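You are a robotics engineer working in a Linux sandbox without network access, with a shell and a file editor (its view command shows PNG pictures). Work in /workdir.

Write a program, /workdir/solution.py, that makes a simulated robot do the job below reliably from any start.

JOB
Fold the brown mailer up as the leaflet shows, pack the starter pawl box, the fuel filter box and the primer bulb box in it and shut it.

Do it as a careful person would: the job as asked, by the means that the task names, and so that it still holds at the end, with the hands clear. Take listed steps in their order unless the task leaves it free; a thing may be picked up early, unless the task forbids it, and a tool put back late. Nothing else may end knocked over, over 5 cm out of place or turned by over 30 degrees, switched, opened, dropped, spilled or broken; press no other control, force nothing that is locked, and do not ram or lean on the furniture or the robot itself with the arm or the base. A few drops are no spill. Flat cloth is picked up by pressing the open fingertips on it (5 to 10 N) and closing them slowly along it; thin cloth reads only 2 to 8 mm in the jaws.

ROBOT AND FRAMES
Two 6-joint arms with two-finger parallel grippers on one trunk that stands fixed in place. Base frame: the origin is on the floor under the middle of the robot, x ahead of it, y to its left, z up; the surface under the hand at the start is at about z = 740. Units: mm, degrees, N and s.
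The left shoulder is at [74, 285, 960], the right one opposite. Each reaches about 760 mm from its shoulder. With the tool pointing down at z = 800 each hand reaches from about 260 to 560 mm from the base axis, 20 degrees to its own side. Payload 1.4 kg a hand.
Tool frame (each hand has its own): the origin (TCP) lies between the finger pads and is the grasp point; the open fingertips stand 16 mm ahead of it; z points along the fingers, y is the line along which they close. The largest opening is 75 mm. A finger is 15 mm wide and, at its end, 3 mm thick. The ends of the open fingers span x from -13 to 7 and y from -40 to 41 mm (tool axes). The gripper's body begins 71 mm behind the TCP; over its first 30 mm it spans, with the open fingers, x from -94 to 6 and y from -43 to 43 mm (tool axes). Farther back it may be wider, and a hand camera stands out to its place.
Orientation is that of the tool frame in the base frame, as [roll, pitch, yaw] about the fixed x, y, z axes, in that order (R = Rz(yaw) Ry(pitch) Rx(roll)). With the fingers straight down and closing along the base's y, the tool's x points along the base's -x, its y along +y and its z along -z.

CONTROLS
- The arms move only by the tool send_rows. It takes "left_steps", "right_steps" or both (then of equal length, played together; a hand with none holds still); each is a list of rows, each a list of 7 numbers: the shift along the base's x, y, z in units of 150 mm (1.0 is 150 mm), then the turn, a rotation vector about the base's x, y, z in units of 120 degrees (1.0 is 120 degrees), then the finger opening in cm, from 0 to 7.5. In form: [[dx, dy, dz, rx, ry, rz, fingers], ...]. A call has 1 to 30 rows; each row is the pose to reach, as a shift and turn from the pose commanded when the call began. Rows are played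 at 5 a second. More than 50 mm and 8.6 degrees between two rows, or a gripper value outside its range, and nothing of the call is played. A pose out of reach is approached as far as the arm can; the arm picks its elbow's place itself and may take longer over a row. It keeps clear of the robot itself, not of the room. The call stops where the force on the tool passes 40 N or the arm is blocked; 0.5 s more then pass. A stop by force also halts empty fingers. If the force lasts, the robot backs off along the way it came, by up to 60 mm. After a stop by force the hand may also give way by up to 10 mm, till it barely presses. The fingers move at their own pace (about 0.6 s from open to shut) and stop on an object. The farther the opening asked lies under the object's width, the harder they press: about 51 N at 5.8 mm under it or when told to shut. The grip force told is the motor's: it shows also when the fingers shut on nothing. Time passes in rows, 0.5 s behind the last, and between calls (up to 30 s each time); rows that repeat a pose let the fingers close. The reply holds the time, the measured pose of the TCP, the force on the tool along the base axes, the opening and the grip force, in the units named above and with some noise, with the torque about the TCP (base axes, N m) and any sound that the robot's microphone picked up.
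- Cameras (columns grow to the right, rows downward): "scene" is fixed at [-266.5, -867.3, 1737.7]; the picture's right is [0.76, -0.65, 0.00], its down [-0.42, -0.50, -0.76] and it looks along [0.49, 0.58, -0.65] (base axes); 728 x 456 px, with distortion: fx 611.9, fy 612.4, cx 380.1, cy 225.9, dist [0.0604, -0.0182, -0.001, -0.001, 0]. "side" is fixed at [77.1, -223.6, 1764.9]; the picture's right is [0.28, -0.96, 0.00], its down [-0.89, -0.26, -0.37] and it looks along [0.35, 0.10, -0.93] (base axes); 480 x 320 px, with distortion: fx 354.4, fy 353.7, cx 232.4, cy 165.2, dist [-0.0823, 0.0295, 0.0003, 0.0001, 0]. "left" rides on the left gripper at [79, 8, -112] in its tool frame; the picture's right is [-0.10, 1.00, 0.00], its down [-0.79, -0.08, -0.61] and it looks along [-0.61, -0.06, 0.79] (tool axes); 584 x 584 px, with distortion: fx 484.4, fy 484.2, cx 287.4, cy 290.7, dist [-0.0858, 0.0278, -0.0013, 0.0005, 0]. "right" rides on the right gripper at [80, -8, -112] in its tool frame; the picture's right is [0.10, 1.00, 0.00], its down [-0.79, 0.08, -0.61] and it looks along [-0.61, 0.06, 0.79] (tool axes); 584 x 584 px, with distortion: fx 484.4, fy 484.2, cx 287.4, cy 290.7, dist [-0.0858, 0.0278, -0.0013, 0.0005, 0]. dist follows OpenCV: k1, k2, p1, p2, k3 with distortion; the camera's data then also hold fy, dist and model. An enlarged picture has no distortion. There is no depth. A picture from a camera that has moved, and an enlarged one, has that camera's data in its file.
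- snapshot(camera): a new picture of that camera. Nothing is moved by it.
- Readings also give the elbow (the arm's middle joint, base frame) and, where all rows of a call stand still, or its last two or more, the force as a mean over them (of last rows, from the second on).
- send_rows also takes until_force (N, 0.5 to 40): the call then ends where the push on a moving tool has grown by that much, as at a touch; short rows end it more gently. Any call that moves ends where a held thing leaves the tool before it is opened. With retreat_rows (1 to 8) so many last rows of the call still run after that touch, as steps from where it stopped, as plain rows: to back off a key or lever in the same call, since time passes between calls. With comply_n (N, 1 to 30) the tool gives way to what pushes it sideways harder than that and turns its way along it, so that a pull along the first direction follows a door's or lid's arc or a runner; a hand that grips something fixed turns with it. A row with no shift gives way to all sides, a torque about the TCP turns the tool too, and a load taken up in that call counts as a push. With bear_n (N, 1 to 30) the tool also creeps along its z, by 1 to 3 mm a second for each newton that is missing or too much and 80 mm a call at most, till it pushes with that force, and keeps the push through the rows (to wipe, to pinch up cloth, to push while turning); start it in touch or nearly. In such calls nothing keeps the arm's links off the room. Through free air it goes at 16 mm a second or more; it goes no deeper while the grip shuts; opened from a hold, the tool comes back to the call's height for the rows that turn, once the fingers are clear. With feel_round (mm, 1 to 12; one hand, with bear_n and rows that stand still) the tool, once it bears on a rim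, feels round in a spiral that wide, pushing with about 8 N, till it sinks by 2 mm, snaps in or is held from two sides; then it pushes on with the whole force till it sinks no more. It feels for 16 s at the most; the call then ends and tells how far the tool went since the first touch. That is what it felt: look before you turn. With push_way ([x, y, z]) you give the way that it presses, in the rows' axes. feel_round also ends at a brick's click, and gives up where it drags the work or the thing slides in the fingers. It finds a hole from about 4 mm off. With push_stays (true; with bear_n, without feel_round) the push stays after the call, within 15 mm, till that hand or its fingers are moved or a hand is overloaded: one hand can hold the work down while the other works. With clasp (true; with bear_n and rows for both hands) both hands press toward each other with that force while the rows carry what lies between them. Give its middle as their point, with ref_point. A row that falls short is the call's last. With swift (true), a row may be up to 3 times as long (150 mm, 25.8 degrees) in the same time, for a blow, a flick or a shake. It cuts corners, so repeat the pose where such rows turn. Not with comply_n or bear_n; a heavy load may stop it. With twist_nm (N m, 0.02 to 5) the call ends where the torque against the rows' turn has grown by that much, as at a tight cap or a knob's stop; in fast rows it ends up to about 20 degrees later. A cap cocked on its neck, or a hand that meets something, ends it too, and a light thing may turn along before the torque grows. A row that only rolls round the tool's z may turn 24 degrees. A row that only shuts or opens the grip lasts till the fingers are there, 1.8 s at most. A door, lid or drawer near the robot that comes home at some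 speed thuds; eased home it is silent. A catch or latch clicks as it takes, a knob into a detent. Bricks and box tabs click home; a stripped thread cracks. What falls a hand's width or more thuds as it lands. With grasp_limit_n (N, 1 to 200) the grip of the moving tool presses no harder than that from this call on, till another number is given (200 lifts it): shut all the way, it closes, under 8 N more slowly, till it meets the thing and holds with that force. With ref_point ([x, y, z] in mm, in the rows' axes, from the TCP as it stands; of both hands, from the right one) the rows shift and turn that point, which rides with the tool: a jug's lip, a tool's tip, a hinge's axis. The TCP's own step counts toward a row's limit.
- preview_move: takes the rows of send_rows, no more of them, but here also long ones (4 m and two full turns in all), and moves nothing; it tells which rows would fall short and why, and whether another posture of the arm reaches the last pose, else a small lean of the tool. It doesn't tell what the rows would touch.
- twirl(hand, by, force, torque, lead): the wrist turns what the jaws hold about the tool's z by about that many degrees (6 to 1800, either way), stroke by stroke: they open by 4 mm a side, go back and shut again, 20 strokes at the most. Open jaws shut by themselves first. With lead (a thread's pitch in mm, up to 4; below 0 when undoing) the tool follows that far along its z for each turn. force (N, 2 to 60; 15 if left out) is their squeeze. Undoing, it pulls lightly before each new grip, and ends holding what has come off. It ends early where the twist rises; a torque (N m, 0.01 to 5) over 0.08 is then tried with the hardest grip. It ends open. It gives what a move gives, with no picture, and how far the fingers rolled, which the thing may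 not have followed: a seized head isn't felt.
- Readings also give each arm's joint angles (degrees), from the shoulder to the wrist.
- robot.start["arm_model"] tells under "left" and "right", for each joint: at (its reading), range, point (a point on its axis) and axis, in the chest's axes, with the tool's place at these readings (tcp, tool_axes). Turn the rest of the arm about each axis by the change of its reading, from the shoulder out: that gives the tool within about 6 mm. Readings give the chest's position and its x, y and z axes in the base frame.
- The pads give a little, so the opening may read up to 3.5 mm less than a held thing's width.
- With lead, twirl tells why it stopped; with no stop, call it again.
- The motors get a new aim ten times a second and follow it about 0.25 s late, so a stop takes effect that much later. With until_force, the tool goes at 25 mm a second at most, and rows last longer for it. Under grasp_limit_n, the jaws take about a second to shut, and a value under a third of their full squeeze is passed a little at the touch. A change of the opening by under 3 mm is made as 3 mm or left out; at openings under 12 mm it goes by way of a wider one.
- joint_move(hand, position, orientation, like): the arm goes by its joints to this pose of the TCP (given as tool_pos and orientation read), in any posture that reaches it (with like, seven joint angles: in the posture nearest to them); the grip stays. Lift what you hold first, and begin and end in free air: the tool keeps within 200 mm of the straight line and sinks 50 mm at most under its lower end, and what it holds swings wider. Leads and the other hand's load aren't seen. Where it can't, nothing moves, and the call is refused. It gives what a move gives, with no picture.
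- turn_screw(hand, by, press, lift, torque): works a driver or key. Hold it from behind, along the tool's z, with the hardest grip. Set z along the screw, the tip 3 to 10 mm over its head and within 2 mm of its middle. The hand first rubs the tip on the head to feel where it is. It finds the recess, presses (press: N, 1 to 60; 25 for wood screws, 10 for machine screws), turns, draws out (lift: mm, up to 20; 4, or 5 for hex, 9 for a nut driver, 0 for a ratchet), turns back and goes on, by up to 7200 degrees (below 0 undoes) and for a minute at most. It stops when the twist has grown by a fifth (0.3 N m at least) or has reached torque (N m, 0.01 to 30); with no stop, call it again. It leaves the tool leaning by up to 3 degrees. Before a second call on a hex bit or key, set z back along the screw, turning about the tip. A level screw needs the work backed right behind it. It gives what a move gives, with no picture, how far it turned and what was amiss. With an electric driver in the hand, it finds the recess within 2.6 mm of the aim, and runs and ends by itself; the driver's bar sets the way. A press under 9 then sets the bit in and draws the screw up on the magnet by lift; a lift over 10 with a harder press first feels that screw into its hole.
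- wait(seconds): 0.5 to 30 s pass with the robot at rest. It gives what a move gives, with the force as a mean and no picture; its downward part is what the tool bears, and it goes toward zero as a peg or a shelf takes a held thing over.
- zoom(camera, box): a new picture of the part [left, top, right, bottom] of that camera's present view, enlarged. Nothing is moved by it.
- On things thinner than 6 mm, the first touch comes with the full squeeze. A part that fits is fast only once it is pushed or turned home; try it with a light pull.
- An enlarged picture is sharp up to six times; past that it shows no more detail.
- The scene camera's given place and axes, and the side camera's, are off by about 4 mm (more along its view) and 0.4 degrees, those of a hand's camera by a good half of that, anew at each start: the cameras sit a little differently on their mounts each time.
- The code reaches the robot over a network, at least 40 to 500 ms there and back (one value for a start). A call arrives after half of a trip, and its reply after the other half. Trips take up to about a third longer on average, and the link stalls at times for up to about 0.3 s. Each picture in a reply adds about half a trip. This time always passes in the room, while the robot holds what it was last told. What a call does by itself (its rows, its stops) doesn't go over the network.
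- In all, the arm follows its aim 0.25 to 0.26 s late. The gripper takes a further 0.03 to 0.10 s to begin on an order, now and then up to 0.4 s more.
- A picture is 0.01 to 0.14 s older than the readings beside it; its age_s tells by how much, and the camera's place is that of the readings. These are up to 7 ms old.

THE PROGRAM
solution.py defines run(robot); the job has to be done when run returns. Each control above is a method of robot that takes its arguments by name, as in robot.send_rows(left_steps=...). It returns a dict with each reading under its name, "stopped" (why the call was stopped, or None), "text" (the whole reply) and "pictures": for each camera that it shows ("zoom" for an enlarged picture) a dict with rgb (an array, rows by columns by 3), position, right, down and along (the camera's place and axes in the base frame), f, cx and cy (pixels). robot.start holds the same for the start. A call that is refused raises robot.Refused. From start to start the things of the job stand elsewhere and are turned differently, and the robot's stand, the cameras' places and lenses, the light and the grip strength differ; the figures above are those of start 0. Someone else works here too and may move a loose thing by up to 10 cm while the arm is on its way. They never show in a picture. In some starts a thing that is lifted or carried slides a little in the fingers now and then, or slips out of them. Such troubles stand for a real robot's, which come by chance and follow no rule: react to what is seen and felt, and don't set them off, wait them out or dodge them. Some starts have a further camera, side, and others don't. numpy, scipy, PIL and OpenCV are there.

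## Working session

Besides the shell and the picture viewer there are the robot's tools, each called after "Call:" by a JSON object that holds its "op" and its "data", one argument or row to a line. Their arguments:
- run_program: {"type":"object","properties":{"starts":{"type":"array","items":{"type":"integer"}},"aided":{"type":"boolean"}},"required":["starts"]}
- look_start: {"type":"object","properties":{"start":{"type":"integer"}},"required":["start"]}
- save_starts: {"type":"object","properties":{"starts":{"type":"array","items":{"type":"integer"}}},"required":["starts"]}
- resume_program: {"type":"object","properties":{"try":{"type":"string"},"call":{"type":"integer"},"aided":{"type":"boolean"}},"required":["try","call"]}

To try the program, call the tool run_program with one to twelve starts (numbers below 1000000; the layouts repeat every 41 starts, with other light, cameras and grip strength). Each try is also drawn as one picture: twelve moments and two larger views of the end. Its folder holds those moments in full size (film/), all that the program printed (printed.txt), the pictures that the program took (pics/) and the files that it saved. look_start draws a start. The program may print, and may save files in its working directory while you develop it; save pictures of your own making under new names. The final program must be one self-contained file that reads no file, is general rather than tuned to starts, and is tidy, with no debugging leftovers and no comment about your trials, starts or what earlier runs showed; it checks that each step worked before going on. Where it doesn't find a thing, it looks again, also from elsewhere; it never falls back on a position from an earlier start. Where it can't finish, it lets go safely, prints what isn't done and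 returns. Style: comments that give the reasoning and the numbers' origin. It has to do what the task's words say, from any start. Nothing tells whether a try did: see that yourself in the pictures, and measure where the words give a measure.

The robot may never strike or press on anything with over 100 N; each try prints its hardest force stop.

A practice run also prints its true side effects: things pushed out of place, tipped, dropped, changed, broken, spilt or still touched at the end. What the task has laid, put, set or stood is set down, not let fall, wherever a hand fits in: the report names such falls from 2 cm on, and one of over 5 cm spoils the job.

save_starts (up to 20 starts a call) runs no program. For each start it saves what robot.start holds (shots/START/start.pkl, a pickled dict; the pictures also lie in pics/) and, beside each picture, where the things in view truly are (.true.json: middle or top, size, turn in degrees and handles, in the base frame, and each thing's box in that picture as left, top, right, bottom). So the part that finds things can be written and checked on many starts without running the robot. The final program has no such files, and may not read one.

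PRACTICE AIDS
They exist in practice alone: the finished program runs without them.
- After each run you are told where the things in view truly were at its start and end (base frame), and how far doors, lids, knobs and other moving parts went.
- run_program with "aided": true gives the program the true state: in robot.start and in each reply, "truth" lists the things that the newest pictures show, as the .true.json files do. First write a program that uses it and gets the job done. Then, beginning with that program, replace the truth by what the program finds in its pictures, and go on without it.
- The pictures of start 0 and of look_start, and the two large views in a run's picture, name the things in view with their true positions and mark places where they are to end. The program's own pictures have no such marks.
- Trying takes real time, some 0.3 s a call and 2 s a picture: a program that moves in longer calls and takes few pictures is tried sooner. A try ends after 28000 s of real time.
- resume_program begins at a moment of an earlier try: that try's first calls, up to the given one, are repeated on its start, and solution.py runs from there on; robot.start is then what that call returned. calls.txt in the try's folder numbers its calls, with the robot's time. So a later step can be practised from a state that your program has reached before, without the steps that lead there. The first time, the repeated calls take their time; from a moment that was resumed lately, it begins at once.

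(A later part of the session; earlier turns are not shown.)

```bash
cd /workdir; python3 dev/final.py; cp solution.py bak/solution_v5.py; rm -rf bak/src_v5; cp -r src bak/src_v5; diff bak/solution_v4.py solution.py
```

```text
undefined top self
/workdir/solution.py 2303 lines; longest 140 over 150: 0
1533a1534
>         """Bend the front wall well past upright. One that was bent before starts out slack, and is taken a little farther."""
1539,1540c1540,1542
<         self.sweep(near, c, [(48, a, c.leaning(np.interp(a, [60, 130], [52, 70]))) for a in (35, 50, 68, 86, 104, 122, 134)], 220)
<         rig.move(**{near: self.easing_off(c, 134)}, speed=14)
---
>         moment, top = (220, 134) if m.angles["front"] < 40 else (40, 140)
>         self.sweep(near, c, [(48, a, c.leaning(np.interp(a, [60, 130], [52, 70]))) for a in (35, 50, 68, 86, 104, 122, top)], moment)
>         rig.move(**{near: self.easing_off(c, top)}, speed=14)
1877c1879,1882
<         """Press the lid home. The hand's height tells better than a picture whether it is: 73 mm then, and 1 more a degree."""
---
>         """Press the lid home. The hand's height tells whether it is: 73 mm then, and 1 more a degree.
> 
>         Only the flaps' friction keeps the lid down, so it is held there till its crease has eased.
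>         """
1879a1885
>         self.rig.wait(25)
2163,2167c2169,2174
<         for wall, action in (("front", self.raise_front), ("back", self.raise_back)):
<             if self.mailer.angles[wall] < 50:
<                 action()
<                 self.look()
<                 self.expect(wall, 50)
---
>         for wall, action, wanted in (("front", self.raise_front, 61), ("back", self.raise_back, 50)):
>             for _ in range(2):  # a wall that leans out farther would ride up the finger that squeezes it
>                 if self.mailer.angles[wall] < wanted:
>                     action()
>                     self.look()
>             self.expect(wall, 50)
2244c2251
<         self.expect("lid", 70)
---
>         self.expect("lid", 85)
```

Call:
{"op": "run_program", "data": {
  "starts": [105,109,110,99,154,155,156,157,158,159,160,161]
}}

```text
start 105: the program ran to its end; ended at 1069 s after 619 calls; force stops 1, the hardest at 40 N; side effects: none; picture: runs/119_start105/film.png
truly, at the start (base frame, mm): brown mailer middle [265.0, -30.0, 741.0], turned -107.0 degrees; starter pawl box middle [499.0, 111.0, 751.0], turned -22.0 degrees; brown mailer inside top [269.0, -31.0, 743.0], turned -107.0 degrees; fuel filter box middle [424.0, 215.0, 752.0], turned 99.0 degrees; primer bulb box middle [368.0, -361.0, 750.0], turned 7.0 degrees; brown mailer right back ear middle [313.0, -170.0, 741.0], turned to 0.0 degrees (shut 90.0, open 0.0); brown mailer right outer wall middle [227.0, -154.0, 741.0], turned to -0.0 degrees (shut 90.0, open 0.0); brown mailer right wall top middle [217.0, -188.0, 741.0], turned to 0.0 degrees (shut 90.0, open 0.0); brown mailer right inner wall middle [207.0, -220.0, 741.0], turned to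 0.0 degrees (shut 90.0, open 0.0); brown mailer right lid wing middle [400.0, -186.0, 741.0], turned to 0.0 degrees (shut 90.0, open 0.0); brown mailer back wall middle [349.0, -56.0, 741.0], turned to -0.0 degrees (shut 90.0, open 0.0); brown mailer right front ear middle [147.0, -119.0, 741.0], turned to -0.0 degrees (shut 90.0, open 0.0); brown mailer lid middle [432.0, -81.0, 741.0], turned to -0.0 degrees (shut 90.0, open 0.0); brown mailer front wall middle [181.0, -4.0, 741.0], turned to 0.0 degrees (shut 90.0, open 0.0); brown mailer tuck flap middle [511.0, -105.0, 741.0], turned to -0.0 degrees (shut 90.0, open 0.0); brown mailer left back ear middle [383.0, 60.0, 741.0], turned to 0.0 degrees (shut 90.0, open 0.0)
truly, at the end (base frame, mm): brown mailer middle [403.0, -15.0, 741.0], turned -91.0 degrees; starter pawl box middle [411.0, 41.0, 754.0], turned -2.0 degrees; brown mailer inside top [407.0, -15.0, 743.0], turned -91.0 degrees; fuel filter box middle [409.0, -6.0, 755.0], turned 179.0 degrees; primer bulb box middle [411.0, -69.0, 753.0], turned 1.0 degrees; brown mailer right wall top middle [402.0, -110.0, 804.0], turned to 92.8 degrees (shut 90.0, open 0.0); brown mailer left wall top middle [404.0, 80.0, 804.0], turned to 93.3 degrees (shut 90.0, open 0.0); brown mailer right lid wing middle [403.0, -102.0, 779.0], turned to 89.0 degrees (shut 90.0, open 0.0); brown mailer right outer wall middle [402.0, -113.0, 773.0], turned to 89.6 degrees (shut 90.0, open 0.0); brown mailer right front ear middle [370.0, -109.0, 772.0], turned to 89.5 degrees (shut 90.0, open 0.0); brown mailer left outer wall middle [404.0, 84.0, 773.0], turned to 89.6 degrees (shut 90.0, open 0.0); brown mailer left lid wing middle [405.0, 72.0, 779.0], turned to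 89.9 degrees (shut 90.0, open 0.0); brown mailer left front ear middle [372.0, 81.0, 772.0], turned to 89.5 degrees (shut 90.0, open 0.0); brown mailer right inner wall middle [402.0, -106.0, 773.0], turned to 86.5 degrees (shut 90.0, open 0.0); brown mailer left inner wall middle [404.0, 77.0, 773.0], turned to 86.1 degrees (shut 90.0, open 0.0); brown mailer left back ear middle [435.0, 80.0, 771.0], turned to 89.5 degrees (shut 90.0, open 0.0)
truly, parts that move: brown mailer right back ear turns from 90 (shut) to 0 (open) degrees: 0 at the start, -25.3 to 151.7 on the way, 89.5 at the end; brown mailer right outer wall turns from 90 (shut) to 0 (open) degrees: -0 at the start, -0 to 90.4 on the way, 89.6 at the end; brown mailer right wall top turns from 90 (shut) to 0 (open) degrees: 0 at the start, 0 to 96.9 on the way, 92.8 at the end; brown mailer right inner wall turns from 90 (shut) to 0 (open) degrees: 0 at the start, -0.1 to 110.6 on the way, 86.5 at the end; brown mailer right lid wing turns from 90 (shut) to 0 (open) degrees: 0 at the start, -0.2 to 167.8 on the way, 89 at the end; brown mailer back wall turns from 90 (shut) to 0 (open) degrees: -0 at the start, -0 to 146.8 on the way, 91.1 at the end; brown mailer right front ear turns from 90 (shut) to 0 (open) degrees: -0 at the start, -28.4 to 169.1 on the way, 89.5 at the end; brown mailer lid turns from 90 (shut) to 0 (open) degrees: -0 at the start, -16.1 to 91.4 on the way, 91.3 at the end
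While raising the front and back walls: a move was stopped: stopped in row 3 (left hand): the force on the tool passed its limit at 40 N (the readings are from after the stop); the commanded pose is now the measured one.
The mailer is folded, packed and shut.

start 109: the program ran to its end; ended at 1336 s after 818 calls; force stops 0; side effects: none; picture: runs/119_start109/film.png
truly, at the start (base frame, mm): brown mailer middle [454.0, -288.0, 741.0], turned 66.0 degrees; starter pawl box middle [329.0, 135.0, 751.0], turned -26.0 degrees; brown mailer inside top [451.0, -287.0, 743.0], turned 66.0 degrees; fuel filter box middle [461.0, 219.0, 752.0], turned -126.0 degrees; primer bulb box middle [577.0, -501.0, 750.0], turned 122.0 degrees; brown mailer left back ear middle [327.0, -364.0, 741.0], turned to 0.0 degrees (shut 90.0, open 0.0); brown mailer left lid wing middle [250.0, -319.0, 741.0], turned to 0.0 degrees (shut 90.0, open 0.0); brown mailer back wall middle [374.0, -253.0, 741.0], turned to -0.0 degrees (shut 90.0, open 0.0); brown mailer lid middle [295.0, -219.0, 741.0], turned to -0.0 degrees (shut 90.0, open 0.0); brown mailer left outer wall middle [402.0, -408.0, 741.0], turned to -0.0 degrees (shut 90.0, open 0.0); brown mailer left wall top middle [388.0, -440.0, 741.0], turned to 0.0 degrees (shut 90.0, open 0.0); brown mailer right lid wing middle [338.0, -117.0, 741.0], turned to 0.0 degrees (shut 90.0, open 0.0); brown mailer left inner wall middle [375.0, -471.0, 741.0], turned to 0.0 degrees (shut 90.0, open 0.0); brown mailer tuck flap middle [219.0, -185.0, 741.0], turned to -0.0 degrees (shut 90.0, open 0.0); brown mailer left front ear middle [486.0, -433.0, 741.0], turned to -0.0 degrees (shut 90.0, open 0.0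); brown mailer right back ear middle [423.0, -144.0, 741.0], turned to 0.0 degrees (shut 90.0, open 0.0)
truly, at the end (base frame, mm): brown mailer middle [398.0, -10.0, 741.0], turned -96.0 degrees; starter pawl box middle [409.0, 66.0, 754.0], turned -6.0 degrees; brown mailer inside top [402.0, -10.0, 743.0], turned -96.0 degrees; fuel filter box middle [399.0, 14.0, 755.0], turned 173.0 degrees; primer bulb box middle [398.0, -63.0, 753.0], turned 172.0 degrees; brown mailer right lid wing middle [386.0, -96.0, 817.0], turned to 88.8 degrees (shut 90.0, open 0.0); brown mailer left lid wing middle [405.0, 78.0, 817.0], turned to 88.2 degrees (shut 90.0, open 0.0); brown mailer right wall top middle [388.0, -104.0, 804.0], turned to 91.4 degrees (shut 90.0, open 0.0); brown mailer left wall top middle [408.0, 85.0, 804.0], turned to 92.0 degrees (shut 90.0, open 0.0); brown mailer tuck flap middle [342.0, -4.0, 851.0], turned to 71.5 degrees (shut 90.0, open 0.0); brown mailer right outer wall middle [388.0, -108.0, 773.0], turned to 89.6 degrees (shut 90.0, open 0.0); brown mailer left front ear middle [378.0, 88.0, 771.0], turned to 89.5 degrees (shut 90.0, open 0.0); brown mailer right inner wall middle [388.0, -101.0, 773.0], turned to 87.9 degrees (shut 90.0, open 0.0); brown mailer right front ear middle [357.0, -101.0, 771.0], turned to 89.5 degrees (shut 90.0, open 0.0); brown mailer left outer wall middle [409.0, 88.0, 773.0], turned to 89.6 degrees (shut 90.0, open 0.0); brown mailer lid middle [409.0, -11.0, 836.0], turned to 54.4 degrees (shut 90.0, open 0.0)
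truly, parts that move: brown mailer left back ear turns from 90 (shut) to 0 (open) degrees: 0 at the start, -27 to 157.4 on the way, 89.5 at the end; brown mailer left lid wing turns from 90 (shut) to 0 (open) degrees: 0 at the start, 0 to 168.1 on the way, 88.2 at the end; brown mailer back wall turns from 90 (shut) to 0 (open) degrees: -0 at the start, -0.1 to 147.3 on the way, 90.6 at the end; brown mailer lid turns from 90 (shut) to 0 (open) degrees: -0 at the start, -14.2 to 87.3 on the way, 54.4 at the end; brown mailer left outer wall turns from 90 (shut) to 0 (open) degrees: -0 at the start, -0 to 90.4 on the way, 89.6 at the end; brown mailer left wall top turns from 90 (shut) to 0 (open) degrees: 0 at the start, 0 to 99.3 on the way, 92 at the end; brown mailer right lid wing turns from 90 (shut) to 0 (open) degrees: 0 at the start, 0 to 168.3 on the way, 88.8 at the end; brown mailer left inner wall turns from 90 (shut) to 0 (open) degrees: 0 at the start, 0 to 110.5 on the way, 87.4 at the end
While shutting the lid: the lid does not go right down.
While shutting the lid: the lid flap stands at 53 degrees.
While shutting the lid: the lid flap stands at 54 degrees.
While shutting the lid: the lid does not go right down.
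While shutting the lid: the mailer could not be turned to the robot.
Not done: shutting the lid

start 110: the program ran to its end; ended at 1104 s after 573 calls; force stops 0; side effects: none; picture: runs/119_start110/film.png
truly, at the start (base frame, mm): brown mailer middle [441.0, -163.0, 741.0], turned -83.0 degrees; starter pawl box middle [514.0, 80.0, 751.0], turned 106.0 degrees; brown mailer inside top [445.0, -163.0, 743.0], turned -83.0 degrees; fuel filter box middle [642.0, 49.0, 752.0], turned 28.0 degrees; primer bulb box middle [411.0, -485.0, 750.0], turned 43.0 degrees; brown mailer right front ear middle [370.0, -293.0, 741.0], turned to -0.0 degrees (shut 90.0, open 0.0); brown mailer front wall middle [354.0, -174.0, 741.0], turned to 0.0 degrees (shut 90.0, open 0.0); brown mailer right outer wall middle [458.0, -292.0, 741.0], turned to -0.0 degrees (shut 90.0, open 0.0); brown mailer right wall top middle [462.0, -327.0, 741.0], turned to 0.0 degrees (shut 90.0, open 0.0); brown mailer right inner wall middle [466.0, -361.0, 741.0], turned to 0.0 degrees (shut 90.0, open 0.0); brown mailer left front ear middle [340.0, -55.0, 741.0], turned to -0.0 degrees (shut 90.0, open 0.0); brown mailer right back ear middle [542.0, -271.0, 741.0], turned to 0.0 degrees (shut 90.0, open 0.0); brown mailer back wall middle [528.0, -152.0, 741.0], turned to -0.0 degrees (shut 90.0, open 0.0); brown mailer left outer wall middle [424.0, -34.0, 741.0], turned to -0.0 degrees (shut 90.0, open 0.0); brown mailer left wall top middle [420.0, 0.0, 741.0], turned to 0.0 degrees (shut 90.0, open 0.0); brown mailer left back ear middle [512.0, -33.0, 741.0], turned to 0.0 degrees (shut 90.0, open 0.0)
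truly, at the end (base frame, mm): brown mailer middle [380.0, -1.0, 741.0], turned -92.0 degrees; starter pawl box middle [390.0, 54.0, 754.0], turned 178.0 degrees; brown mailer inside top [384.0, -1.0, 743.0], turned -92.0 degrees; fuel filter box middle [389.0, 10.0, 755.0], turned -2.0 degrees; primer bulb box middle [388.0, -53.0, 753.0], turned -2.0 degrees; brown mailer right wall top middle [378.0, -96.0, 804.0], turned to 93.0 degrees (shut 90.0, open 0.0); brown mailer left wall top middle [383.0, 94.0, 804.0], turned to 93.1 degrees (shut 90.0, open 0.0); brown mailer right lid wing middle [379.0, -89.0, 779.0], turned to 89.0 degrees (shut 90.0, open 0.0); brown mailer right outer wall middle [377.0, -100.0, 773.0], turned to 89.6 degrees (shut 90.0, open 0.0); brown mailer right inner wall middle [378.0, -92.0, 773.0], turned to 86.3 degrees (shut 90.0, open 0.0); brown mailer left lid wing middle [384.0, 86.0, 779.0], turned to 89.0 degrees (shut 90.0, open 0.0); brown mailer left outer wall middle [383.0, 97.0, 773.0], turned to 89.6 degrees (shut 90.0, open 0.0); brown mailer left front ear middle [352.0, 95.0, 772.0], turned to 89.5 degrees (shut 90.0, open 0.0); brown mailer left inner wall middle [383.0, 90.0, 773.0], turned to 86.3 degrees (shut 90.0, open 0.0); brown mailer right back ear middle [408.0, -97.0, 771.0], turned to 89.5 degrees (shut 90.0, open 0.0); brown mailer left back ear middle [414.0, 93.0, 771.0], turned to 89.5 degrees (shut 90.0, open 0.0)
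truly, parts that move: brown mailer right front ear turns from 90 (shut) to 0 (open) degrees: -0 at the start, -28.6 to 166.2 on the way, 89.5 at the end; brown mailer front wall turns from 90 (shut) to 0 (open) degrees: 0 at the start, 0 to 148.6 on the way, 89.4 at the end; brown mailer right outer wall turns from 90 (shut) to 0 (open) degrees: -0 at the start, -0 to 90.4 on the way, 89.6 at the end; brown mailer right wall top turns from 90 (shut) to 0 (open) degrees: 0 at the start, 0 to 98.3 on the way, 93 at the end; brown mailer right inner wall turns from 90 (shut) to 0 (open) degrees: 0 at the start, 0 to 103.7 on the way, 86.3 at the end; brown mailer left front ear turns from 90 (shut) to 0 (open) degrees: -0 at the start, -28.6 to 170.4 on the way, 89.5 at the end; brown mailer right back ear turns from 90 (shut) to 0 (open) degrees: 0 at the start, -26.9 to 149.3 on the way, 89.5 at the end; brown mailer back wall turns from 90 (shut) to 0 (open) degrees: -0 at the start, -0 to 147.3 on the way, 90.9 at the end
The mailer is folded, packed and shut.

start 99: the program ran to its end; ended at 1256 s after 632 calls; force stops 0; side effects: none; picture: runs/119_start99/film.png
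truly, at the start (base frame, mm): brown mailer middle [445.0, -143.0, 741.0], turned -128.0 degrees; starter pawl box middle [528.0, 149.0, 751.0], turned -51.0 degrees; brown mailer inside top [449.0, -146.0, 743.0], turned -128.0 degrees; fuel filter box middle [366.0, 172.0, 752.0], turned 65.0 degrees; primer bulb box middle [595.0, -429.0, 750.0], turned 17.0 degrees; brown mailer right front ear middle [304.0, -186.0, 741.0], turned to -0.0 degrees (shut 90.0, open 0.0); brown mailer right outer wall middle [366.0, -246.0, 741.0], turned to -0.0 degrees (shut 90.0, open 0.0); brown mailer right wall top middle [345.0, -274.0, 741.0], turned to 0.0 degrees (shut 90.0, open 0.0); brown mailer right inner wall middle [324.0, -301.0, 741.0], turned to 0.0 degrees (shut 90.0, open 0.0); brown mailer front wall middle [376.0, -90.0, 741.0], turned to 0.0 degrees (shut 90.0, open 0.0); brown mailer right back ear middle [441.0, -291.0, 741.0], turned to 0.0 degrees (shut 90.0, open 0.0); brown mailer left front ear middle [450.0, 5.0, 741.0], turned to -0.0 degrees (shut 90.0, open 0.0); brown mailer back wall middle [515.0, -197.0, 741.0], turned to -0.0 degrees (shut 90.0, open 0.0); brown mailer right lid wing middle [517.0, -337.0, 741.0], turned to 0.0 degrees (shut 90.0, open 0.0); brown mailer left outer wall middle [525.0, -40.0, 741.0], turned to -0.0 degrees (shut 90.0, open 0.0); brown mailer left wall top middle [546.0, -13.0, 741.0], turned to 0.0 degrees (shut 90.0, open 0.0)
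truly, at the end (base frame, mm): brown mailer middle [381.0, 4.0, 741.0], turned -90.0 degrees; starter pawl box middle [390.0, 62.0, 754.0], turned 0.0 degrees; brown mailer inside top [385.0, 4.0, 743.0], turned -90.0 degrees; primer bulb box middle [385.0, -47.0, 753.0], turned 0.0 degrees; brown mailer left wall top middle [380.0, 99.0, 804.0], turned to 92.8 degrees (shut 90.0, open 0.0); brown mailer right wall top middle [382.0, -91.0, 804.0], turned to 93.4 degrees (shut 90.0, open 0.0); brown mailer left lid wing middle [381.0, 92.0, 779.0], turned to 89.0 degrees (shut 90.0, open 0.0); brown mailer left outer wall middle [380.0, 103.0, 773.0], turned to 89.6 degrees (shut 90.0, open 0.0); brown mailer left front ear middle [348.0, 99.0, 772.0], turned to 89.5 degrees (shut 90.0, open 0.0); brown mailer left inner wall middle [380.0, 96.0, 773.0], turned to 86.6 degrees (shut 90.0, open 0.0); brown mailer right lid wing middle [383.0, -83.0, 779.0], turned to 89.0 degrees (shut 90.0, open 0.0); brown mailer right outer wall middle [382.0, -94.0, 773.0], turned to 89.6 degrees (shut 90.0, open 0.0); brown mailer left back ear middle [411.0, 100.0, 771.0], turned to 89.5 degrees (shut 90.0, open 0.0); brown mailer right front ear middle [350.0, -91.0, 772.0], turned to 89.5 degrees (shut 90.0, open 0.0); brown mailer right inner wall middle [382.0, -87.0, 773.0], turned to 85.9 degrees (shut 90.0, open 0.0); brown mailer lid middle [382.0, 4.0, 802.0], turned to 91.5 degrees (shut 90.0, open 0.0)
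truly, parts that move: brown mailer right front ear turns from 90 (shut) to 0 (open) degrees: -0 at the start, -29.5 to 169.7 on the way, 89.5 at the end; brown mailer right outer wall turns from 90 (shut) to 0 (open) degrees: -0 at the start, -2 to 90.4 on the way, 89.6 at the end; brown mailer right wall top turns from 90 (shut) to 0 (open) degrees: 0 at the start, 0 to 98.5 on the way, 93.4 at the end; brown mailer right inner wall turns from 90 (shut) to 0 (open) degrees: 0 at the start, 0 to 110.6 on the way, 85.9 at the end; brown mailer front wall turns from 90 (shut) to 0 (open) degrees: 0 at the start, 0 to 149 on the way, 89.5 at the end; brown mailer right back ear turns from 90 (shut) to 0 (open) degrees: 0 at the start, -27.8 to 150.1 on the way, 89.5 at the end; brown mailer left front ear turns from 90 (shut) to 0 (open) degrees: -0 at the start, -29.5 to 164.6 on the way, 89.5 at the end; brown mailer back wall turns from 90 (shut) to 0 (open) degrees: -0 at the start, -0 to 147.6 on the way, 90.9 at the end
While shutting the lid: the lid flap stands at 85 degrees.
While shutting the lid: the lid flap stands at 84 degrees.
While shutting the lid: the lid flap stands at 85 degrees.
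While shutting the lid: the lid flap stands at 84 degrees.
While shutting the lid: the lid flap stands at 84 degrees.
Not done: shutting the lid

start 154: the program ran to its end; ended at 978 s after 570 calls; force stops 0; side effects: none; picture: runs/119_start154/film.png
truly, at the start (base frame, mm): brown mailer middle [442.0, -111.0, 741.0], turned 127.0 degrees; starter pawl box middle [330.0, 317.0, 751.0], turned 117.0 degrees; brown mailer inside top [439.0, -113.0, 743.0], turned 127.0 degrees; fuel filter box middle [446.0, 154.0, 752.0], turned -170.0 degrees; primer bulb box middle [309.0, -405.0, 750.0], turned -125.0 degrees; brown mailer back wall middle [371.0, -164.0, 741.0], turned to -0.0 degrees (shut 90.0, open 0.0); brown mailer right inner wall middle [322.0, 49.0, 741.0], turned to 0.0 degrees (shut 90.0, open 0.0); brown mailer lid middle [302.0, -215.0, 741.0], turned to -0.0 degrees (shut 90.0, open 0.0); brown mailer right wall top middle [343.0, 21.0, 741.0], turned to 0.0 degrees (shut 90.0, open 0.0); brown mailer right outer wall middle [364.0, -7.0, 741.0], turned to -0.0 degrees (shut 90.0, open 0.0); brown mailer right back ear middle [301.0, -67.0, 741.0], turned to 0.0 degrees (shut 90.0, open 0.0); brown mailer right lid wing middle [236.0, -127.0, 741.0], turned to 0.0 degrees (shut 90.0, open 0.0); brown mailer left back ear middle [445.0, -258.0, 741.0], turned to 0.0 degrees (shut 90.0, open 0.0); brown mailer left lid wing middle [368.0, -304.0, 741.0], turned to 0.0 degrees (shut 90.0, open 0.0); brown mailer tuck flap middle [236.0, -265.0, 741.0], turned to -0.0 degrees (shut 90.0, open 0.0); brown mailer right front ear middle [439.0, 37.0, 741.0], turned to -0.0 degrees (shut 90.0, open 0.0)
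truly, at the end (base frame, mm): brown mailer middle [389.0, -2.0, 741.0], turned -92.0 degrees; starter pawl box middle [400.0, 57.0, 754.0], turned 177.0 degrees; fuel filter box middle [396.0, 10.0, 755.0], turned 177.0 degrees; primer bulb box middle [397.0, -53.0, 753.0], turned -2.0 degrees; brown mailer left wall top middle [393.0, 93.0, 804.0], turned to 93.6 degrees (shut 90.0, open 0.0); brown mailer right wall top middle [385.0, -97.0, 804.0], turned to 92.7 degrees (shut 90.0, open 0.0); brown mailer left lid wing middle [394.0, 85.0, 779.0], turned to 89.0 degrees (shut 90.0, open 0.0); brown mailer left outer wall middle [393.0, 97.0, 773.0], turned to 89.6 degrees (shut 90.0, open 0.0); brown mailer left front ear middle [361.0, 94.0, 772.0], turned to 89.5 degrees (shut 90.0, open 0.0); brown mailer right lid wing middle [387.0, -89.0, 779.0], turned to 89.0 degrees (shut 90.0, open 0.0); brown mailer left inner wall middle [393.0, 89.0, 773.0], turned to 85.8 degrees (shut 90.0, open 0.0); brown mailer right outer wall middle [385.0, -100.0, 773.0], turned to 89.6 degrees (shut 90.0, open 0.0); brown mailer right front ear middle [354.0, -96.0, 772.0], turned to 89.5 degrees (shut 90.0, open 0.0); brown mailer right inner wall middle [386.0, -93.0, 773.0], turned to 86.6 degrees (shut 90.0, open 0.0); brown mailer left back ear middle [424.0, 92.0, 771.0], turned to 89.5 degrees (shut 90.0, open 0.0); brown mailer lid middle [390.0, -2.0, 802.0], turned to 91.5 degrees (shut 90.0, open 0.0)
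truly, parts that move: brown mailer back wall turns from 90 (shut) to 0 (open) degrees: -0 at the start, -0 to 144.5 on the way, 90.9 at the end; brown mailer right inner wall turns from 90 (shut) to 0 (open) degrees: 0 at the start, 0 to 110.5 on the way, 86.6 at the end; brown mailer lid turns from 90 (shut) to 0 (open) degrees: -0 at the start, -15.2 to 91.5 on the way, 91.5 at the end; brown mailer right wall top turns from 90 (shut) to 0 (open) degrees: 0 at the start, 0 to 94.1 on the way, 92.7 at the end; brown mailer right outer wall turns from 90 (shut) to 0 (open) degrees: -0 at the start, -0 to 90.4 on the way, 89.6 at the end; brown mailer right back ear turns from 90 (shut) to 0 (open) degrees: 0 at the start, -18.8 to 148.3 on the way, 89.5 at the end; brown mailer right lid wing turns from 90 (shut) to 0 (open) degrees: 0 at the start, 0 to 167 on the way, 89 at the end; brown mailer left back ear turns from 90 (shut) to 0 (open) degrees: 0 at the start, -18.8 to 150.4 on the way, 89.5 at the end
The mailer is folded, packed and shut.

start 155: the program ran to its end; ended at 1115 s after 610 calls; force stops 0; side effects: none; picture: runs/119_start155/film.png
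truly, at the start (base frame, mm): brown mailer middle [306.0, -81.0, 741.0], turned -124.0 degrees; starter pawl box middle [237.0, 212.0, 751.0], turned 85.0 degrees; brown mailer inside top [310.0, -84.0, 743.0], turned -124.0 degrees; fuel filter box middle [398.0, 187.0, 752.0], turned -123.0 degrees; primer bulb box middle [278.0, -328.0, 750.0], turned 172.0 degrees; brown mailer left front ear middle [301.0, 66.0, 741.0], turned to -0.0 degrees (shut 90.0, open 0.0); brown mailer left wall top middle [398.0, 56.0, 741.0], turned to 0.0 degrees (shut 90.0, open 0.0); brown mailer left inner wall middle [417.0, 84.0, 741.0], turned to 0.0 degrees (shut 90.0, open 0.0); brown mailer left outer wall middle [378.0, 27.0, 741.0], turned to -0.0 degrees (shut 90.0, open 0.0); brown mailer right outer wall middle [234.0, -190.0, 741.0], turned to -0.0 degrees (shut 90.0, open 0.0); brown mailer back wall middle [380.0, -130.0, 741.0], turned to -0.0 degrees (shut 90.0, open 0.0); brown mailer right back ear middle [312.0, -229.0, 741.0], turned to 0.0 degrees (shut 90.0, open 0.0); brown mailer right wall top middle [215.0, -219.0, 741.0], turned to 0.0 degrees (shut 90.0, open 0.0); brown mailer right front ear middle [168.0, -133.0, 741.0], turned to -0.0 degrees (shut 90.0, open 0.0); brown mailer front wall middle [233.0, -33.0, 741.0], turned to 0.0 degrees (shut 90.0, open 0.0); brown mailer right inner wall middle [196.0, -247.0, 741.0], turned to 0.0 degrees (shut 90.0, open 0.0)
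truly, at the end (base frame, mm): brown mailer middle [380.0, 3.0, 741.0], turned -91.0 degrees; starter pawl box middle [388.0, 63.0, 754.0], turned 178.0 degrees; brown mailer inside top [384.0, 3.0, 743.0], turned -91.0 degrees; fuel filter box middle [383.0, 15.0, 755.0], turned 178.0 degrees; primer bulb box middle [385.0, -46.0, 753.0], turned 179.0 degrees; brown mailer right wall top middle [379.0, -92.0, 804.0], turned to 93.1 degrees (shut 90.0, open 0.0); brown mailer left wall top middle [381.0, 98.0, 805.0], turned to 88.3 degrees (shut 90.0, open 0.0); brown mailer right lid wing middle [380.0, -84.0, 779.0], turned to 89.7 degrees (shut 90.0, open 0.0); brown mailer right outer wall middle [379.0, -95.0, 773.0], turned to 89.6 degrees (shut 90.0, open 0.0); brown mailer left lid wing middle [382.0, 91.0, 779.0], turned to 89.1 degrees (shut 90.0, open 0.0); brown mailer left outer wall middle [381.0, 102.0, 773.0], turned to 89.6 degrees (shut 90.0, open 0.0); brown mailer right front ear middle [347.0, -92.0, 772.0], turned to 89.5 degrees (shut 90.0, open 0.0); brown mailer right inner wall middle [379.0, -88.0, 773.0], turned to 86.2 degrees (shut 90.0, open 0.0); brown mailer left front ear middle [349.0, 99.0, 772.0], turned to 89.5 degrees (shut 90.0, open 0.0); brown mailer left inner wall middle [381.0, 95.0, 774.0], turned to 91.0 degrees (shut 90.0, open 0.0); brown mailer right back ear middle [410.0, -92.0, 771.0], turned to 89.5 degrees (shut 90.0, open 0.0)
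truly, parts that move: brown mailer left front ear turns from 90 (shut) to 0 (open) degrees: -0 at the start, -38.1 to 167.2 on the way, 89.5 at the end; brown mailer left wall top turns from 90 (shut) to 0 (open) degrees: 0 at the start, -0.1 to 99.2 on the way, 88.3 at the end; brown mailer left inner wall turns from 90 (shut) to 0 (open) degrees: 0 at the start, 0 to 110.6 on the way, 91 at the end; brown mailer left outer wall turns from 90 (shut) to 0 (open) degrees: -0 at the start, -0 to 90.4 on the way, 89.6 at the end; brown mailer right outer wall turns from 90 (shut) to 0 (open) degrees: -0 at the start, -0 to 90.4 on the way, 89.6 at the end; brown mailer back wall turns from 90 (shut) to 0 (open) degrees: -0 at the start, -0 to 147.2 on the way, 90.9 at the end; brown mailer right back ear turns from 90 (shut) to 0 (open) degrees: 0 at the start, -26.6 to 156.1 on the way, 89.5 at the end; brown mailer right wall top turns from 90 (shut) to 0 (open) degrees: 0 at the start, 0 to 97.3 on the way, 93.1 at the end
The mailer is folded, packed and shut.

start 156: the program ran to its end; ended at 909 s after 539 calls; force stops 0; side effects: none; picture: runs/119_start156/film.png
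truly, at the start (base frame, mm): brown mailer middle [383.0, 40.0, 741.0], turned 180.0 degrees; starter pawl box middle [286.0, 284.0, 751.0], turned -166.0 degrees; brown mailer inside top [383.0, 36.0, 743.0], turned 180.0 degrees; fuel filter box middle [264.0, 427.0, 752.0], turned -176.0 degrees; primer bulb box middle [368.0, -301.0, 750.0], turned 37.0 degrees; brown mailer right back ear middle [262.0, -46.0, 741.0], turned to 0.0 degrees (shut 90.0, open 0.0); brown mailer right lid wing middle [271.0, -134.0, 741.0], turned to 0.0 degrees (shut 90.0, open 0.0); brown mailer right outer wall middle [253.0, 41.0, 741.0], turned to -0.0 degrees (shut 90.0, open 0.0); brown mailer back wall middle [382.0, -48.0, 741.0], turned to -0.0 degrees (shut 90.0, open 0.0); brown mailer right wall top middle [218.0, 41.0, 741.0], turned to -0.0 degrees (shut 90.0, open 0.0); brown mailer lid middle [382.0, -134.0, 741.0], turned to -0.0 degrees (shut 90.0, open 0.0); brown mailer right inner wall middle [183.0, 42.0, 741.0], turned to -0.0 degrees (shut 90.0, open 0.0); brown mailer right front ear middle [263.0, 128.0, 741.0], turned to -0.0 degrees (shut 90.0, open 0.0); brown mailer tuck flap middle [381.0, -217.0, 741.0], turned to -0.0 degrees (shut 90.0, open 0.0); brown mailer front wall middle [383.0, 128.0, 741.0], turned to 0.0 degrees (shut 90.0, open 0.0); brown mailer left back ear middle [502.0, -47.0, 741.0], turned to 0.0 degrees (shut 90.0, open 0.0)
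truly, at the end (base frame, mm): brown mailer middle [399.0, -8.0, 741.0], turned -90.0 degrees; starter pawl box middle [405.0, 53.0, 754.0], turned 180.0 degrees; fuel filter box middle [405.0, 5.0, 755.0], turned 179.0 degrees; primer bulb box middle [407.0, -61.0, 753.0], turned 0.0 degrees; brown mailer right wall top middle [398.0, -103.0, 804.0], turned to 93.6 degrees (shut 90.0, open 0.0); brown mailer left wall top middle [399.0, 87.0, 804.0], turned to 93.7 degrees (shut 90.0, open 0.0); brown mailer right lid wing middle [399.0, -96.0, 779.0], turned to 89.0 degrees (shut 90.0, open 0.0); brown mailer right outer wall middle [398.0, -107.0, 773.0], turned to 89.6 degrees (shut 90.0, open 0.0); brown mailer right front ear middle [366.0, -103.0, 772.0], turned to 89.5 degrees (shut 90.0, open 0.0); brown mailer right inner wall middle [398.0, -100.0, 773.0], turned to 85.7 degrees (shut 90.0, open 0.0); brown mailer left outer wall middle [399.0, 90.0, 773.0], turned to 89.6 degrees (shut 90.0, open 0.0); brown mailer left lid wing middle [400.0, 79.0, 779.0], turned to 89.8 degrees (shut 90.0, open 0.0); brown mailer left front ear middle [367.0, 87.0, 772.0], turned to 89.5 degrees (shut 90.0, open 0.0); brown mailer left inner wall middle [399.0, 83.0, 773.0], turned to 85.6 degrees (shut 90.0, open 0.0); brown mailer right back ear middle [429.0, -103.0, 771.0], turned to 89.5 degrees (shut 90.0, open 0.0); brown mailer left back ear middle [430.0, 87.0, 771.0], turned to 89.5 degrees (shut 90.0, open 0.0)
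truly, parts that move: brown mailer right back ear turns from 90 (shut) to 0 (open) degrees: 0 at the start, -27 to 150.9 on the way, 89.5 at the end; brown mailer right lid wing turns from 90 (shut) to 0 (open) degrees: 0 at the start, 0 to 166.1 on the way, 89 at the end; brown mailer right outer wall turns from 90 (shut) to 0 (open) degrees: -0 at the start, -0 to 90.4 on the way, 89.6 at the end; brown mailer back wall turns from 90 (shut) to 0 (open) degrees: -0 at the start, -0 to 147.3 on the way, 91.2 at the end; brown mailer right wall top turns from 90 (shut) to 0 (open) degrees: -0 at the start, -0 to 98.4 on the way, 93.6 at the end; brown mailer lid turns from 90 (shut) to 0 (open) degrees: -0 at the start, -14.8 to 91.3 on the way, 91.3 at the end; brown mailer right inner wall turns from 90 (shut) to 0 (open) degrees: -0 at the start, -0 to 111.6 on the way, 85.7 at the end; brown mailer right front ear turns from 90 (shut) to 0 (open) degrees: -0 at the start, -22.7 to 165.5 on the way, 89.5 at the end
The mailer is folded, packed and shut.

start 157: the program ran to its end; ended at 1053 s after 553 calls; force stops 0; side effects: none; picture: runs/119_start157/film.png
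truly, at the start (base frame, mm): brown mailer middle [387.0, -231.0, 741.0], turned -157.0 degrees; starter pawl box middle [478.0, 207.0, 751.0], turned 160.0 degrees; brown mailer inside top [389.0, -234.0, 743.0], turned -157.0 degrees; fuel filter box middle [438.0, 6.0, 752.0], turned -174.0 degrees; primer bulb box middle [528.0, -553.0, 750.0], turned -24.0 degrees; brown mailer right outer wall middle [267.0, -281.0, 741.0], turned to -0.0 degrees (shut 90.0, open 0.0); brown mailer right wall top middle [235.0, -295.0, 741.0], turned to 0.0 degrees (shut 90.0, open 0.0); brown mailer right inner wall middle [204.0, -308.0, 741.0], turned to 0.0 degrees (shut 90.0, open 0.0); brown mailer right back ear middle [310.0, -357.0, 741.0], turned to 0.0 degrees (shut 90.0, open 0.0); brown mailer right front ear middle [243.0, -198.0, 741.0], turned to -0.0 degrees (shut 90.0, open 0.0); brown mailer back wall middle [421.0, -312.0, 741.0], turned to -0.0 degrees (shut 90.0, open 0.0); brown mailer front wall middle [353.0, -150.0, 741.0], turned to 0.0 degrees (shut 90.0, open 0.0); brown mailer right lid wing middle [354.0, -435.0, 741.0], turned to 0.0 degrees (shut 90.0, open 0.0); brown mailer lid middle [455.0, -391.0, 741.0], turned to -0.0 degrees (shut 90.0, open 0.0); brown mailer left outer wall middle [507.0, -180.0, 741.0], turned to -0.0 degrees (shut 90.0, open 0.0); brown mailer left back ear middle [531.0, -264.0, 741.0], turned to 0.0 degrees (shut 90.0, open 0.0)
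truly, at the end (base frame, mm): brown mailer middle [383.0, 1.0, 741.0], turned -89.0 degrees; starter pawl box middle [390.0, 61.0, 754.0], turned -179.0 degrees; brown mailer inside top [387.0, 1.0, 743.0], turned -89.0 degrees; fuel filter box middle [386.0, 14.0, 755.0], turned -179.0 degrees; primer bulb box middle [393.0, -51.0, 753.0], turned 1.0 degrees; brown mailer left wall top middle [382.0, 96.0, 804.0], turned to 93.3 degrees (shut 90.0, open 0.0); brown mailer right wall top middle [384.0, -95.0, 804.0], turned to 93.6 degrees (shut 90.0, open 0.0); brown mailer left lid wing middle [383.0, 88.0, 779.0], turned to 89.0 degrees (shut 90.0, open 0.0); brown mailer left outer wall middle [382.0, 99.0, 773.0], turned to 89.6 degrees (shut 90.0, open 0.0); brown mailer right lid wing middle [385.0, -87.0, 779.0], turned to 89.0 degrees (shut 90.0, open 0.0); brown mailer right outer wall middle [384.0, -98.0, 773.0], turned to 89.6 degrees (shut 90.0, open 0.0); brown mailer left front ear middle [350.0, 95.0, 772.0], turned to 89.5 degrees (shut 90.0, open 0.0); brown mailer left inner wall middle [382.0, 92.0, 773.0], turned to 86.1 degrees (shut 90.0, open 0.0); brown mailer right front ear middle [352.0, -95.0, 772.0], turned to 89.5 degrees (shut 90.0, open 0.0); brown mailer right inner wall middle [384.0, -91.0, 773.0], turned to 85.7 degrees (shut 90.0, open 0.0); brown mailer left back ear middle [413.0, 96.0, 771.0], turned to 89.5 degrees (shut 90.0, open 0.0)
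truly, parts that move: brown mailer right outer wall turns from 90 (shut) to 0 (open) degrees: -0 at the start, -0 to 90.4 on the way, 89.6 at the end; brown mailer right wall top turns from 90 (shut) to 0 (open) degrees: 0 at the start, 0 to 97.9 on the way, 93.6 at the end; brown mailer right inner wall turns from 90 (shut) to 0 (open) degrees: 0 at the start, 0 to 109.8 on the way, 85.7 at the end; brown mailer right back ear turns from 90 (shut) to 0 (open) degrees: 0 at the start, -24.7 to 152.2 on the way, 89.5 at the end; brown mailer right front ear turns from 90 (shut) to 0 (open) degrees: -0 at the start, -28.7 to 168.2 on the way, 89.5 at the end; brown mailer back wall turns from 90 (shut) to 0 (open) degrees: -0 at the start, -0 to 146.7 on the way, 91 at the end; brown mailer front wall turns from 90 (shut) to 0 (open) degrees: 0 at the start, -0.1 to 148.7 on the way, 89.4 at the end; brown mailer right lid wing turns from 90 (shut) to 0 (open) degrees: 0 at the start, -0.2 to 165.2 on the way, 89 at the end
The mailer is folded, packed and shut.

start 158: the program ran to its end; ended at 1167 s after 640 calls; force stops 0; side effects: none; picture: runs/119_start158/film.png
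truly, at the start (base frame, mm): brown mailer middle [455.0, -55.0, 741.0], turned 43.0 degrees; starter pawl box middle [334.0, 322.0, 751.0], turned -176.0 degrees; brown mailer inside top [452.0, -52.0, 743.0], turned 43.0 degrees; fuel filter box middle [499.0, 217.0, 752.0], turned 121.0 degrees; primer bulb box middle [430.0, -298.0, 750.0], turned 42.0 degrees; brown mailer left wall top middle [335.0, -168.0, 741.0], turned to 0.0 degrees (shut 90.0, open 0.0); brown mailer left outer wall middle [360.0, -144.0, 741.0], turned to -0.0 degrees (shut 90.0, open 0.0); brown mailer left back ear middle [308.0, -74.0, 741.0], turned to 0.0 degrees (shut 90.0, open 0.0); brown mailer left inner wall middle [310.0, -191.0, 741.0], turned to 0.0 degrees (shut 90.0, open 0.0); brown mailer tuck flap middle [279.0, 132.0, 741.0], turned to -0.0 degrees (shut 90.0, open 0.0); brown mailer left lid wing middle [255.0, -3.0, 741.0], turned to 0.0 degrees (shut 90.0, open 0.0); brown mailer left front ear middle [427.0, -200.0, 741.0], turned to -0.0 degrees (shut 90.0, open 0.0); brown mailer lid middle [335.0, 72.0, 741.0], turned to -0.0 degrees (shut 90.0, open 0.0); brown mailer back wall middle [394.0, 9.0, 741.0], turned to -0.0 degrees (shut 90.0, open 0.0); brown mailer right lid wing middle [415.0, 148.0, 741.0], turned to 0.0 degrees (shut 90.0, open 0.0); brown mailer front wall middle [515.0, -119.0, 741.0], turned to 0.0 degrees (shut 90.0, open 0.0)
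truly, at the end (base frame, mm): brown mailer middle [401.0, -13.0, 741.0], turned -92.0 degrees; starter pawl box middle [410.0, 44.0, 754.0], turned 176.0 degrees; brown mailer inside top [405.0, -13.0, 743.0], turned -92.0 degrees; fuel filter box middle [410.0, -5.0, 755.0], turned 177.0 degrees; primer bulb box middle [409.0, -65.0, 753.0], turned -2.0 degrees; brown mailer right wall top middle [397.0, -108.0, 804.0], turned to 93.5 degrees (shut 90.0, open 0.0); brown mailer left wall top middle [406.0, 82.0, 804.0], turned to 93.6 degrees (shut 90.0, open 0.0); brown mailer right lid wing middle [399.0, -100.0, 779.0], turned to 89.4 degrees (shut 90.0, open 0.0); brown mailer right outer wall middle [397.0, -111.0, 773.0], turned to 89.6 degrees (shut 90.0, open 0.0); brown mailer left lid wing middle [406.0, 75.0, 779.0], turned to 89.0 degrees (shut 90.0, open 0.0); brown mailer left outer wall middle [406.0, 86.0, 773.0], turned to 89.6 degrees (shut 90.0, open 0.0); brown mailer right front ear middle [366.0, -106.0, 772.0], turned to 89.5 degrees (shut 90.0, open 0.0); brown mailer left front ear middle [374.0, 84.0, 772.0], turned to 89.5 degrees (shut 90.0, open 0.0); brown mailer right inner wall middle [398.0, -104.0, 773.0], turned to 85.8 degrees (shut 90.0, open 0.0); brown mailer left inner wall middle [405.0, 79.0, 773.0], turned to 85.8 degrees (shut 90.0, open 0.0); brown mailer left back ear middle [436.0, 81.0, 771.0], turned to 89.5 degrees (shut 90.0, open 0.0)
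truly, parts that move: brown mailer left wall top turns from 90 (shut) to 0 (open) degrees: 0 at the start, 0 to 99.3 on the way, 93.6 at the end; brown mailer left outer wall turns from 90 (shut) to 0 (open) degrees: -0 at the start, -0 to 90.4 on the way, 89.6 at the end; brown mailer left back ear turns from 90 (shut) to 0 (open) degrees: 0 at the start, -14.4 to 152.3 on the way, 89.5 at the end; brown mailer left inner wall turns from 90 (shut) to 0 (open) degrees: 0 at the start, 0 to 110.2 on the way, 85.8 at the end; brown mailer tuck flap turns from 90 (shut) to 0 (open) degrees: -0 at the start, -1.4 to 123.3 on the way, 88.2 at the end; brown mailer left lid wing turns from 90 (shut) to 0 (open) degrees: 0 at the start, 0 to 167.7 on the way, 89 at the end; brown mailer left front ear turns from 90 (shut) to 0 (open) degrees: -0 at the start, -32.8 to 169.5 on the way, 89.5 at the end; brown mailer lid turns from 90 (shut) to 0 (open) degrees: -0 at the start, -14 to 91.4 on the way, 91.4 at the end
The mailer is folded, packed and shut.

start 159: the program ran to its end; ended at 1165 s after 547 calls; force stops 0; side effects: none; picture: runs/119_start159/film.png
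truly, at the start (base frame, mm): brown mailer middle [574.0, -230.0, 741.0], turned 124.0 degrees; starter pawl box middle [302.0, -42.0, 751.0], turned -76.0 degrees; brown mailer inside top [571.0, -232.0, 743.0], turned 124.0 degrees; fuel filter box middle [381.0, 2.0, 752.0], turned -24.0 degrees; primer bulb box middle [413.0, -520.0, 750.0], turned -156.0 degrees; brown mailer tuck flap middle [361.0, -375.0, 741.0], turned to -0.0 degrees (shut 90.0, open 0.0); brown mailer right lid wing middle [367.0, -238.0, 741.0], turned to 0.0 degrees (shut 90.0, open 0.0); brown mailer lid middle [430.0, -328.0, 741.0], turned to -0.0 degrees (shut 90.0, open 0.0); brown mailer back wall middle [501.0, -280.0, 741.0], turned to -0.0 degrees (shut 90.0, open 0.0); brown mailer right back ear middle [435.0, -180.0, 741.0], turned to 0.0 degrees (shut 90.0, open 0.0); brown mailer left lid wing middle [491.0, -420.0, 741.0], turned to 0.0 degrees (shut 90.0, open 0.0); brown mailer right inner wall middle [462.0, -66.0, 741.0], turned to 0.0 degrees (shut 90.0, open 0.0); brown mailer right wall top middle [481.0, -94.0, 741.0], turned to 0.0 degrees (shut 90.0, open 0.0); brown mailer left back ear middle [570.0, -378.0, 741.0], turned to 0.0 degrees (shut 90.0, open 0.0); brown mailer right outer wall middle [501.0, -123.0, 741.0], turned to -0.0 degrees (shut 90.0, open 0.0); brown mailer left outer wall middle [647.0, -338.0, 741.0], turned to -0.0 degrees (shut 90.0, open 0.0)
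truly, at the end (base frame, mm): brown mailer middle [390.0, -3.0, 741.0], turned -90.0 degrees; starter pawl box middle [400.0, 48.0, 754.0], turned 179.0 degrees; brown mailer inside top [394.0, -3.0, 743.0], turned -90.0 degrees; fuel filter box middle [399.0, 8.0, 755.0], turned -1.0 degrees; primer bulb box middle [398.0, -55.0, 753.0], turned -180.0 degrees; brown mailer right wall top middle [390.0, -98.0, 805.0], turned to 87.6 degrees (shut 90.0, open 0.0); brown mailer left wall top middle [390.0, 92.0, 804.0], turned to 93.6 degrees (shut 90.0, open 0.0); brown mailer right lid wing middle [391.0, -90.0, 779.0], turned to 89.1 degrees (shut 90.0, open 0.0); brown mailer left lid wing middle [391.0, 85.0, 779.0], turned to 89.3 degrees (shut 90.0, open 0.0); brown mailer left outer wall middle [390.0, 96.0, 773.0], turned to 89.6 degrees (shut 90.0, open 0.0); brown mailer right outer wall middle [390.0, -101.0, 773.0], turned to 89.6 degrees (shut 90.0, open 0.0); brown mailer left front ear middle [358.0, 92.0, 772.0], turned to 89.5 degrees (shut 90.0, open 0.0); brown mailer right front ear middle [358.0, -98.0, 772.0], turned to 89.5 degrees (shut 90.0, open 0.0); brown mailer right inner wall middle [390.0, -94.0, 774.0], turned to 91.7 degrees (shut 90.0, open 0.0); brown mailer left inner wall middle [390.0, 89.0, 773.0], turned to 85.7 degrees (shut 90.0, open 0.0); brown mailer left back ear middle [421.0, 92.0, 771.0], turned to 89.5 degrees (shut 90.0, open 0.0)
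truly, parts that move: brown mailer tuck flap turns from 90 (shut) to 0 (open) degrees: -0 at the start, -1.4 to 124.6 on the way, 88.3 at the end; brown mailer right lid wing turns from 90 (shut) to 0 (open) degrees: 0 at the start, 0 to 166.1 on the way, 89.1 at the end; brown mailer lid turns from 90 (shut) to 0 (open) degrees: -0 at the start, -13.6 to 91.3 on the way, 91.3 at the end; brown mailer back wall turns from 90 (shut) to 0 (open) degrees: -0 at the start, -0 to 144.1 on the way, 91.1 at the end; brown mailer right back ear turns from 90 (shut) to 0 (open) degrees: 0 at the start, -17.9 to 149.1 on the way, 89.5 at the end; brown mailer left lid wing turns from 90 (shut) to 0 (open) degrees: 0 at the start, 0 to 168.8 on the way, 89.3 at the end; brown mailer right inner wall turns from 90 (shut) to 0 (open) degrees: 0 at the start, 0 to 111.1 on the way, 91.7 at the end; brown mailer right wall top turns from 90 (shut) to 0 (open) degrees: 0 at the start, -0.1 to 92.9 on the way, 87.6 at the end
The mailer is folded, packed and shut.

start 160: the program ran to its end; ended at 987 s after 522 calls; force stops 0; side effects: none; picture: runs/119_start160/film.png
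truly, at the start (base frame, mm): brown mailer middle [415.0, 88.0, 741.0], turned 168.0 degrees; starter pawl box middle [408.0, 346.0, 751.0], turned 59.0 degrees; brown mailer inside top [415.0, 84.0, 743.0], turned 168.0 degrees; fuel filter box middle [494.0, 351.0, 752.0], turned -135.0 degrees; primer bulb box middle [283.0, -284.0, 750.0], turned 5.0 degrees; brown mailer right lid wing middle [270.0, -59.0, 741.0], turned to 0.0 degrees (shut 90.0, open 0.0); brown mailer right back ear middle [280.0, 29.0, 741.0], turned to 0.0 degrees (shut 90.0, open 0.0); brown mailer lid middle [378.0, -82.0, 741.0], turned to -0.0 degrees (shut 90.0, open 0.0); brown mailer back wall middle [397.0, 2.0, 741.0], turned to -0.0 degrees (shut 90.0, open 0.0); brown mailer right outer wall middle [288.0, 116.0, 741.0], turned to -0.0 degrees (shut 90.0, open 0.0); brown mailer right wall top middle [254.0, 123.0, 741.0], turned to -0.0 degrees (shut 90.0, open 0.0); brown mailer right front ear middle [317.0, 198.0, 741.0], turned to -0.0 degrees (shut 90.0, open 0.0); brown mailer tuck flap middle [361.0, -163.0, 741.0], turned to -0.0 degrees (shut 90.0, open 0.0); brown mailer right inner wall middle [221.0, 130.0, 741.0], turned to -0.0 degrees (shut 90.0, open 0.0); brown mailer front wall middle [434.0, 174.0, 741.0], turned to 0.0 degrees (shut 90.0, open 0.0); brown mailer left lid wing middle [486.0, -106.0, 741.0], turned to 0.0 degrees (shut 90.0, open 0.0)
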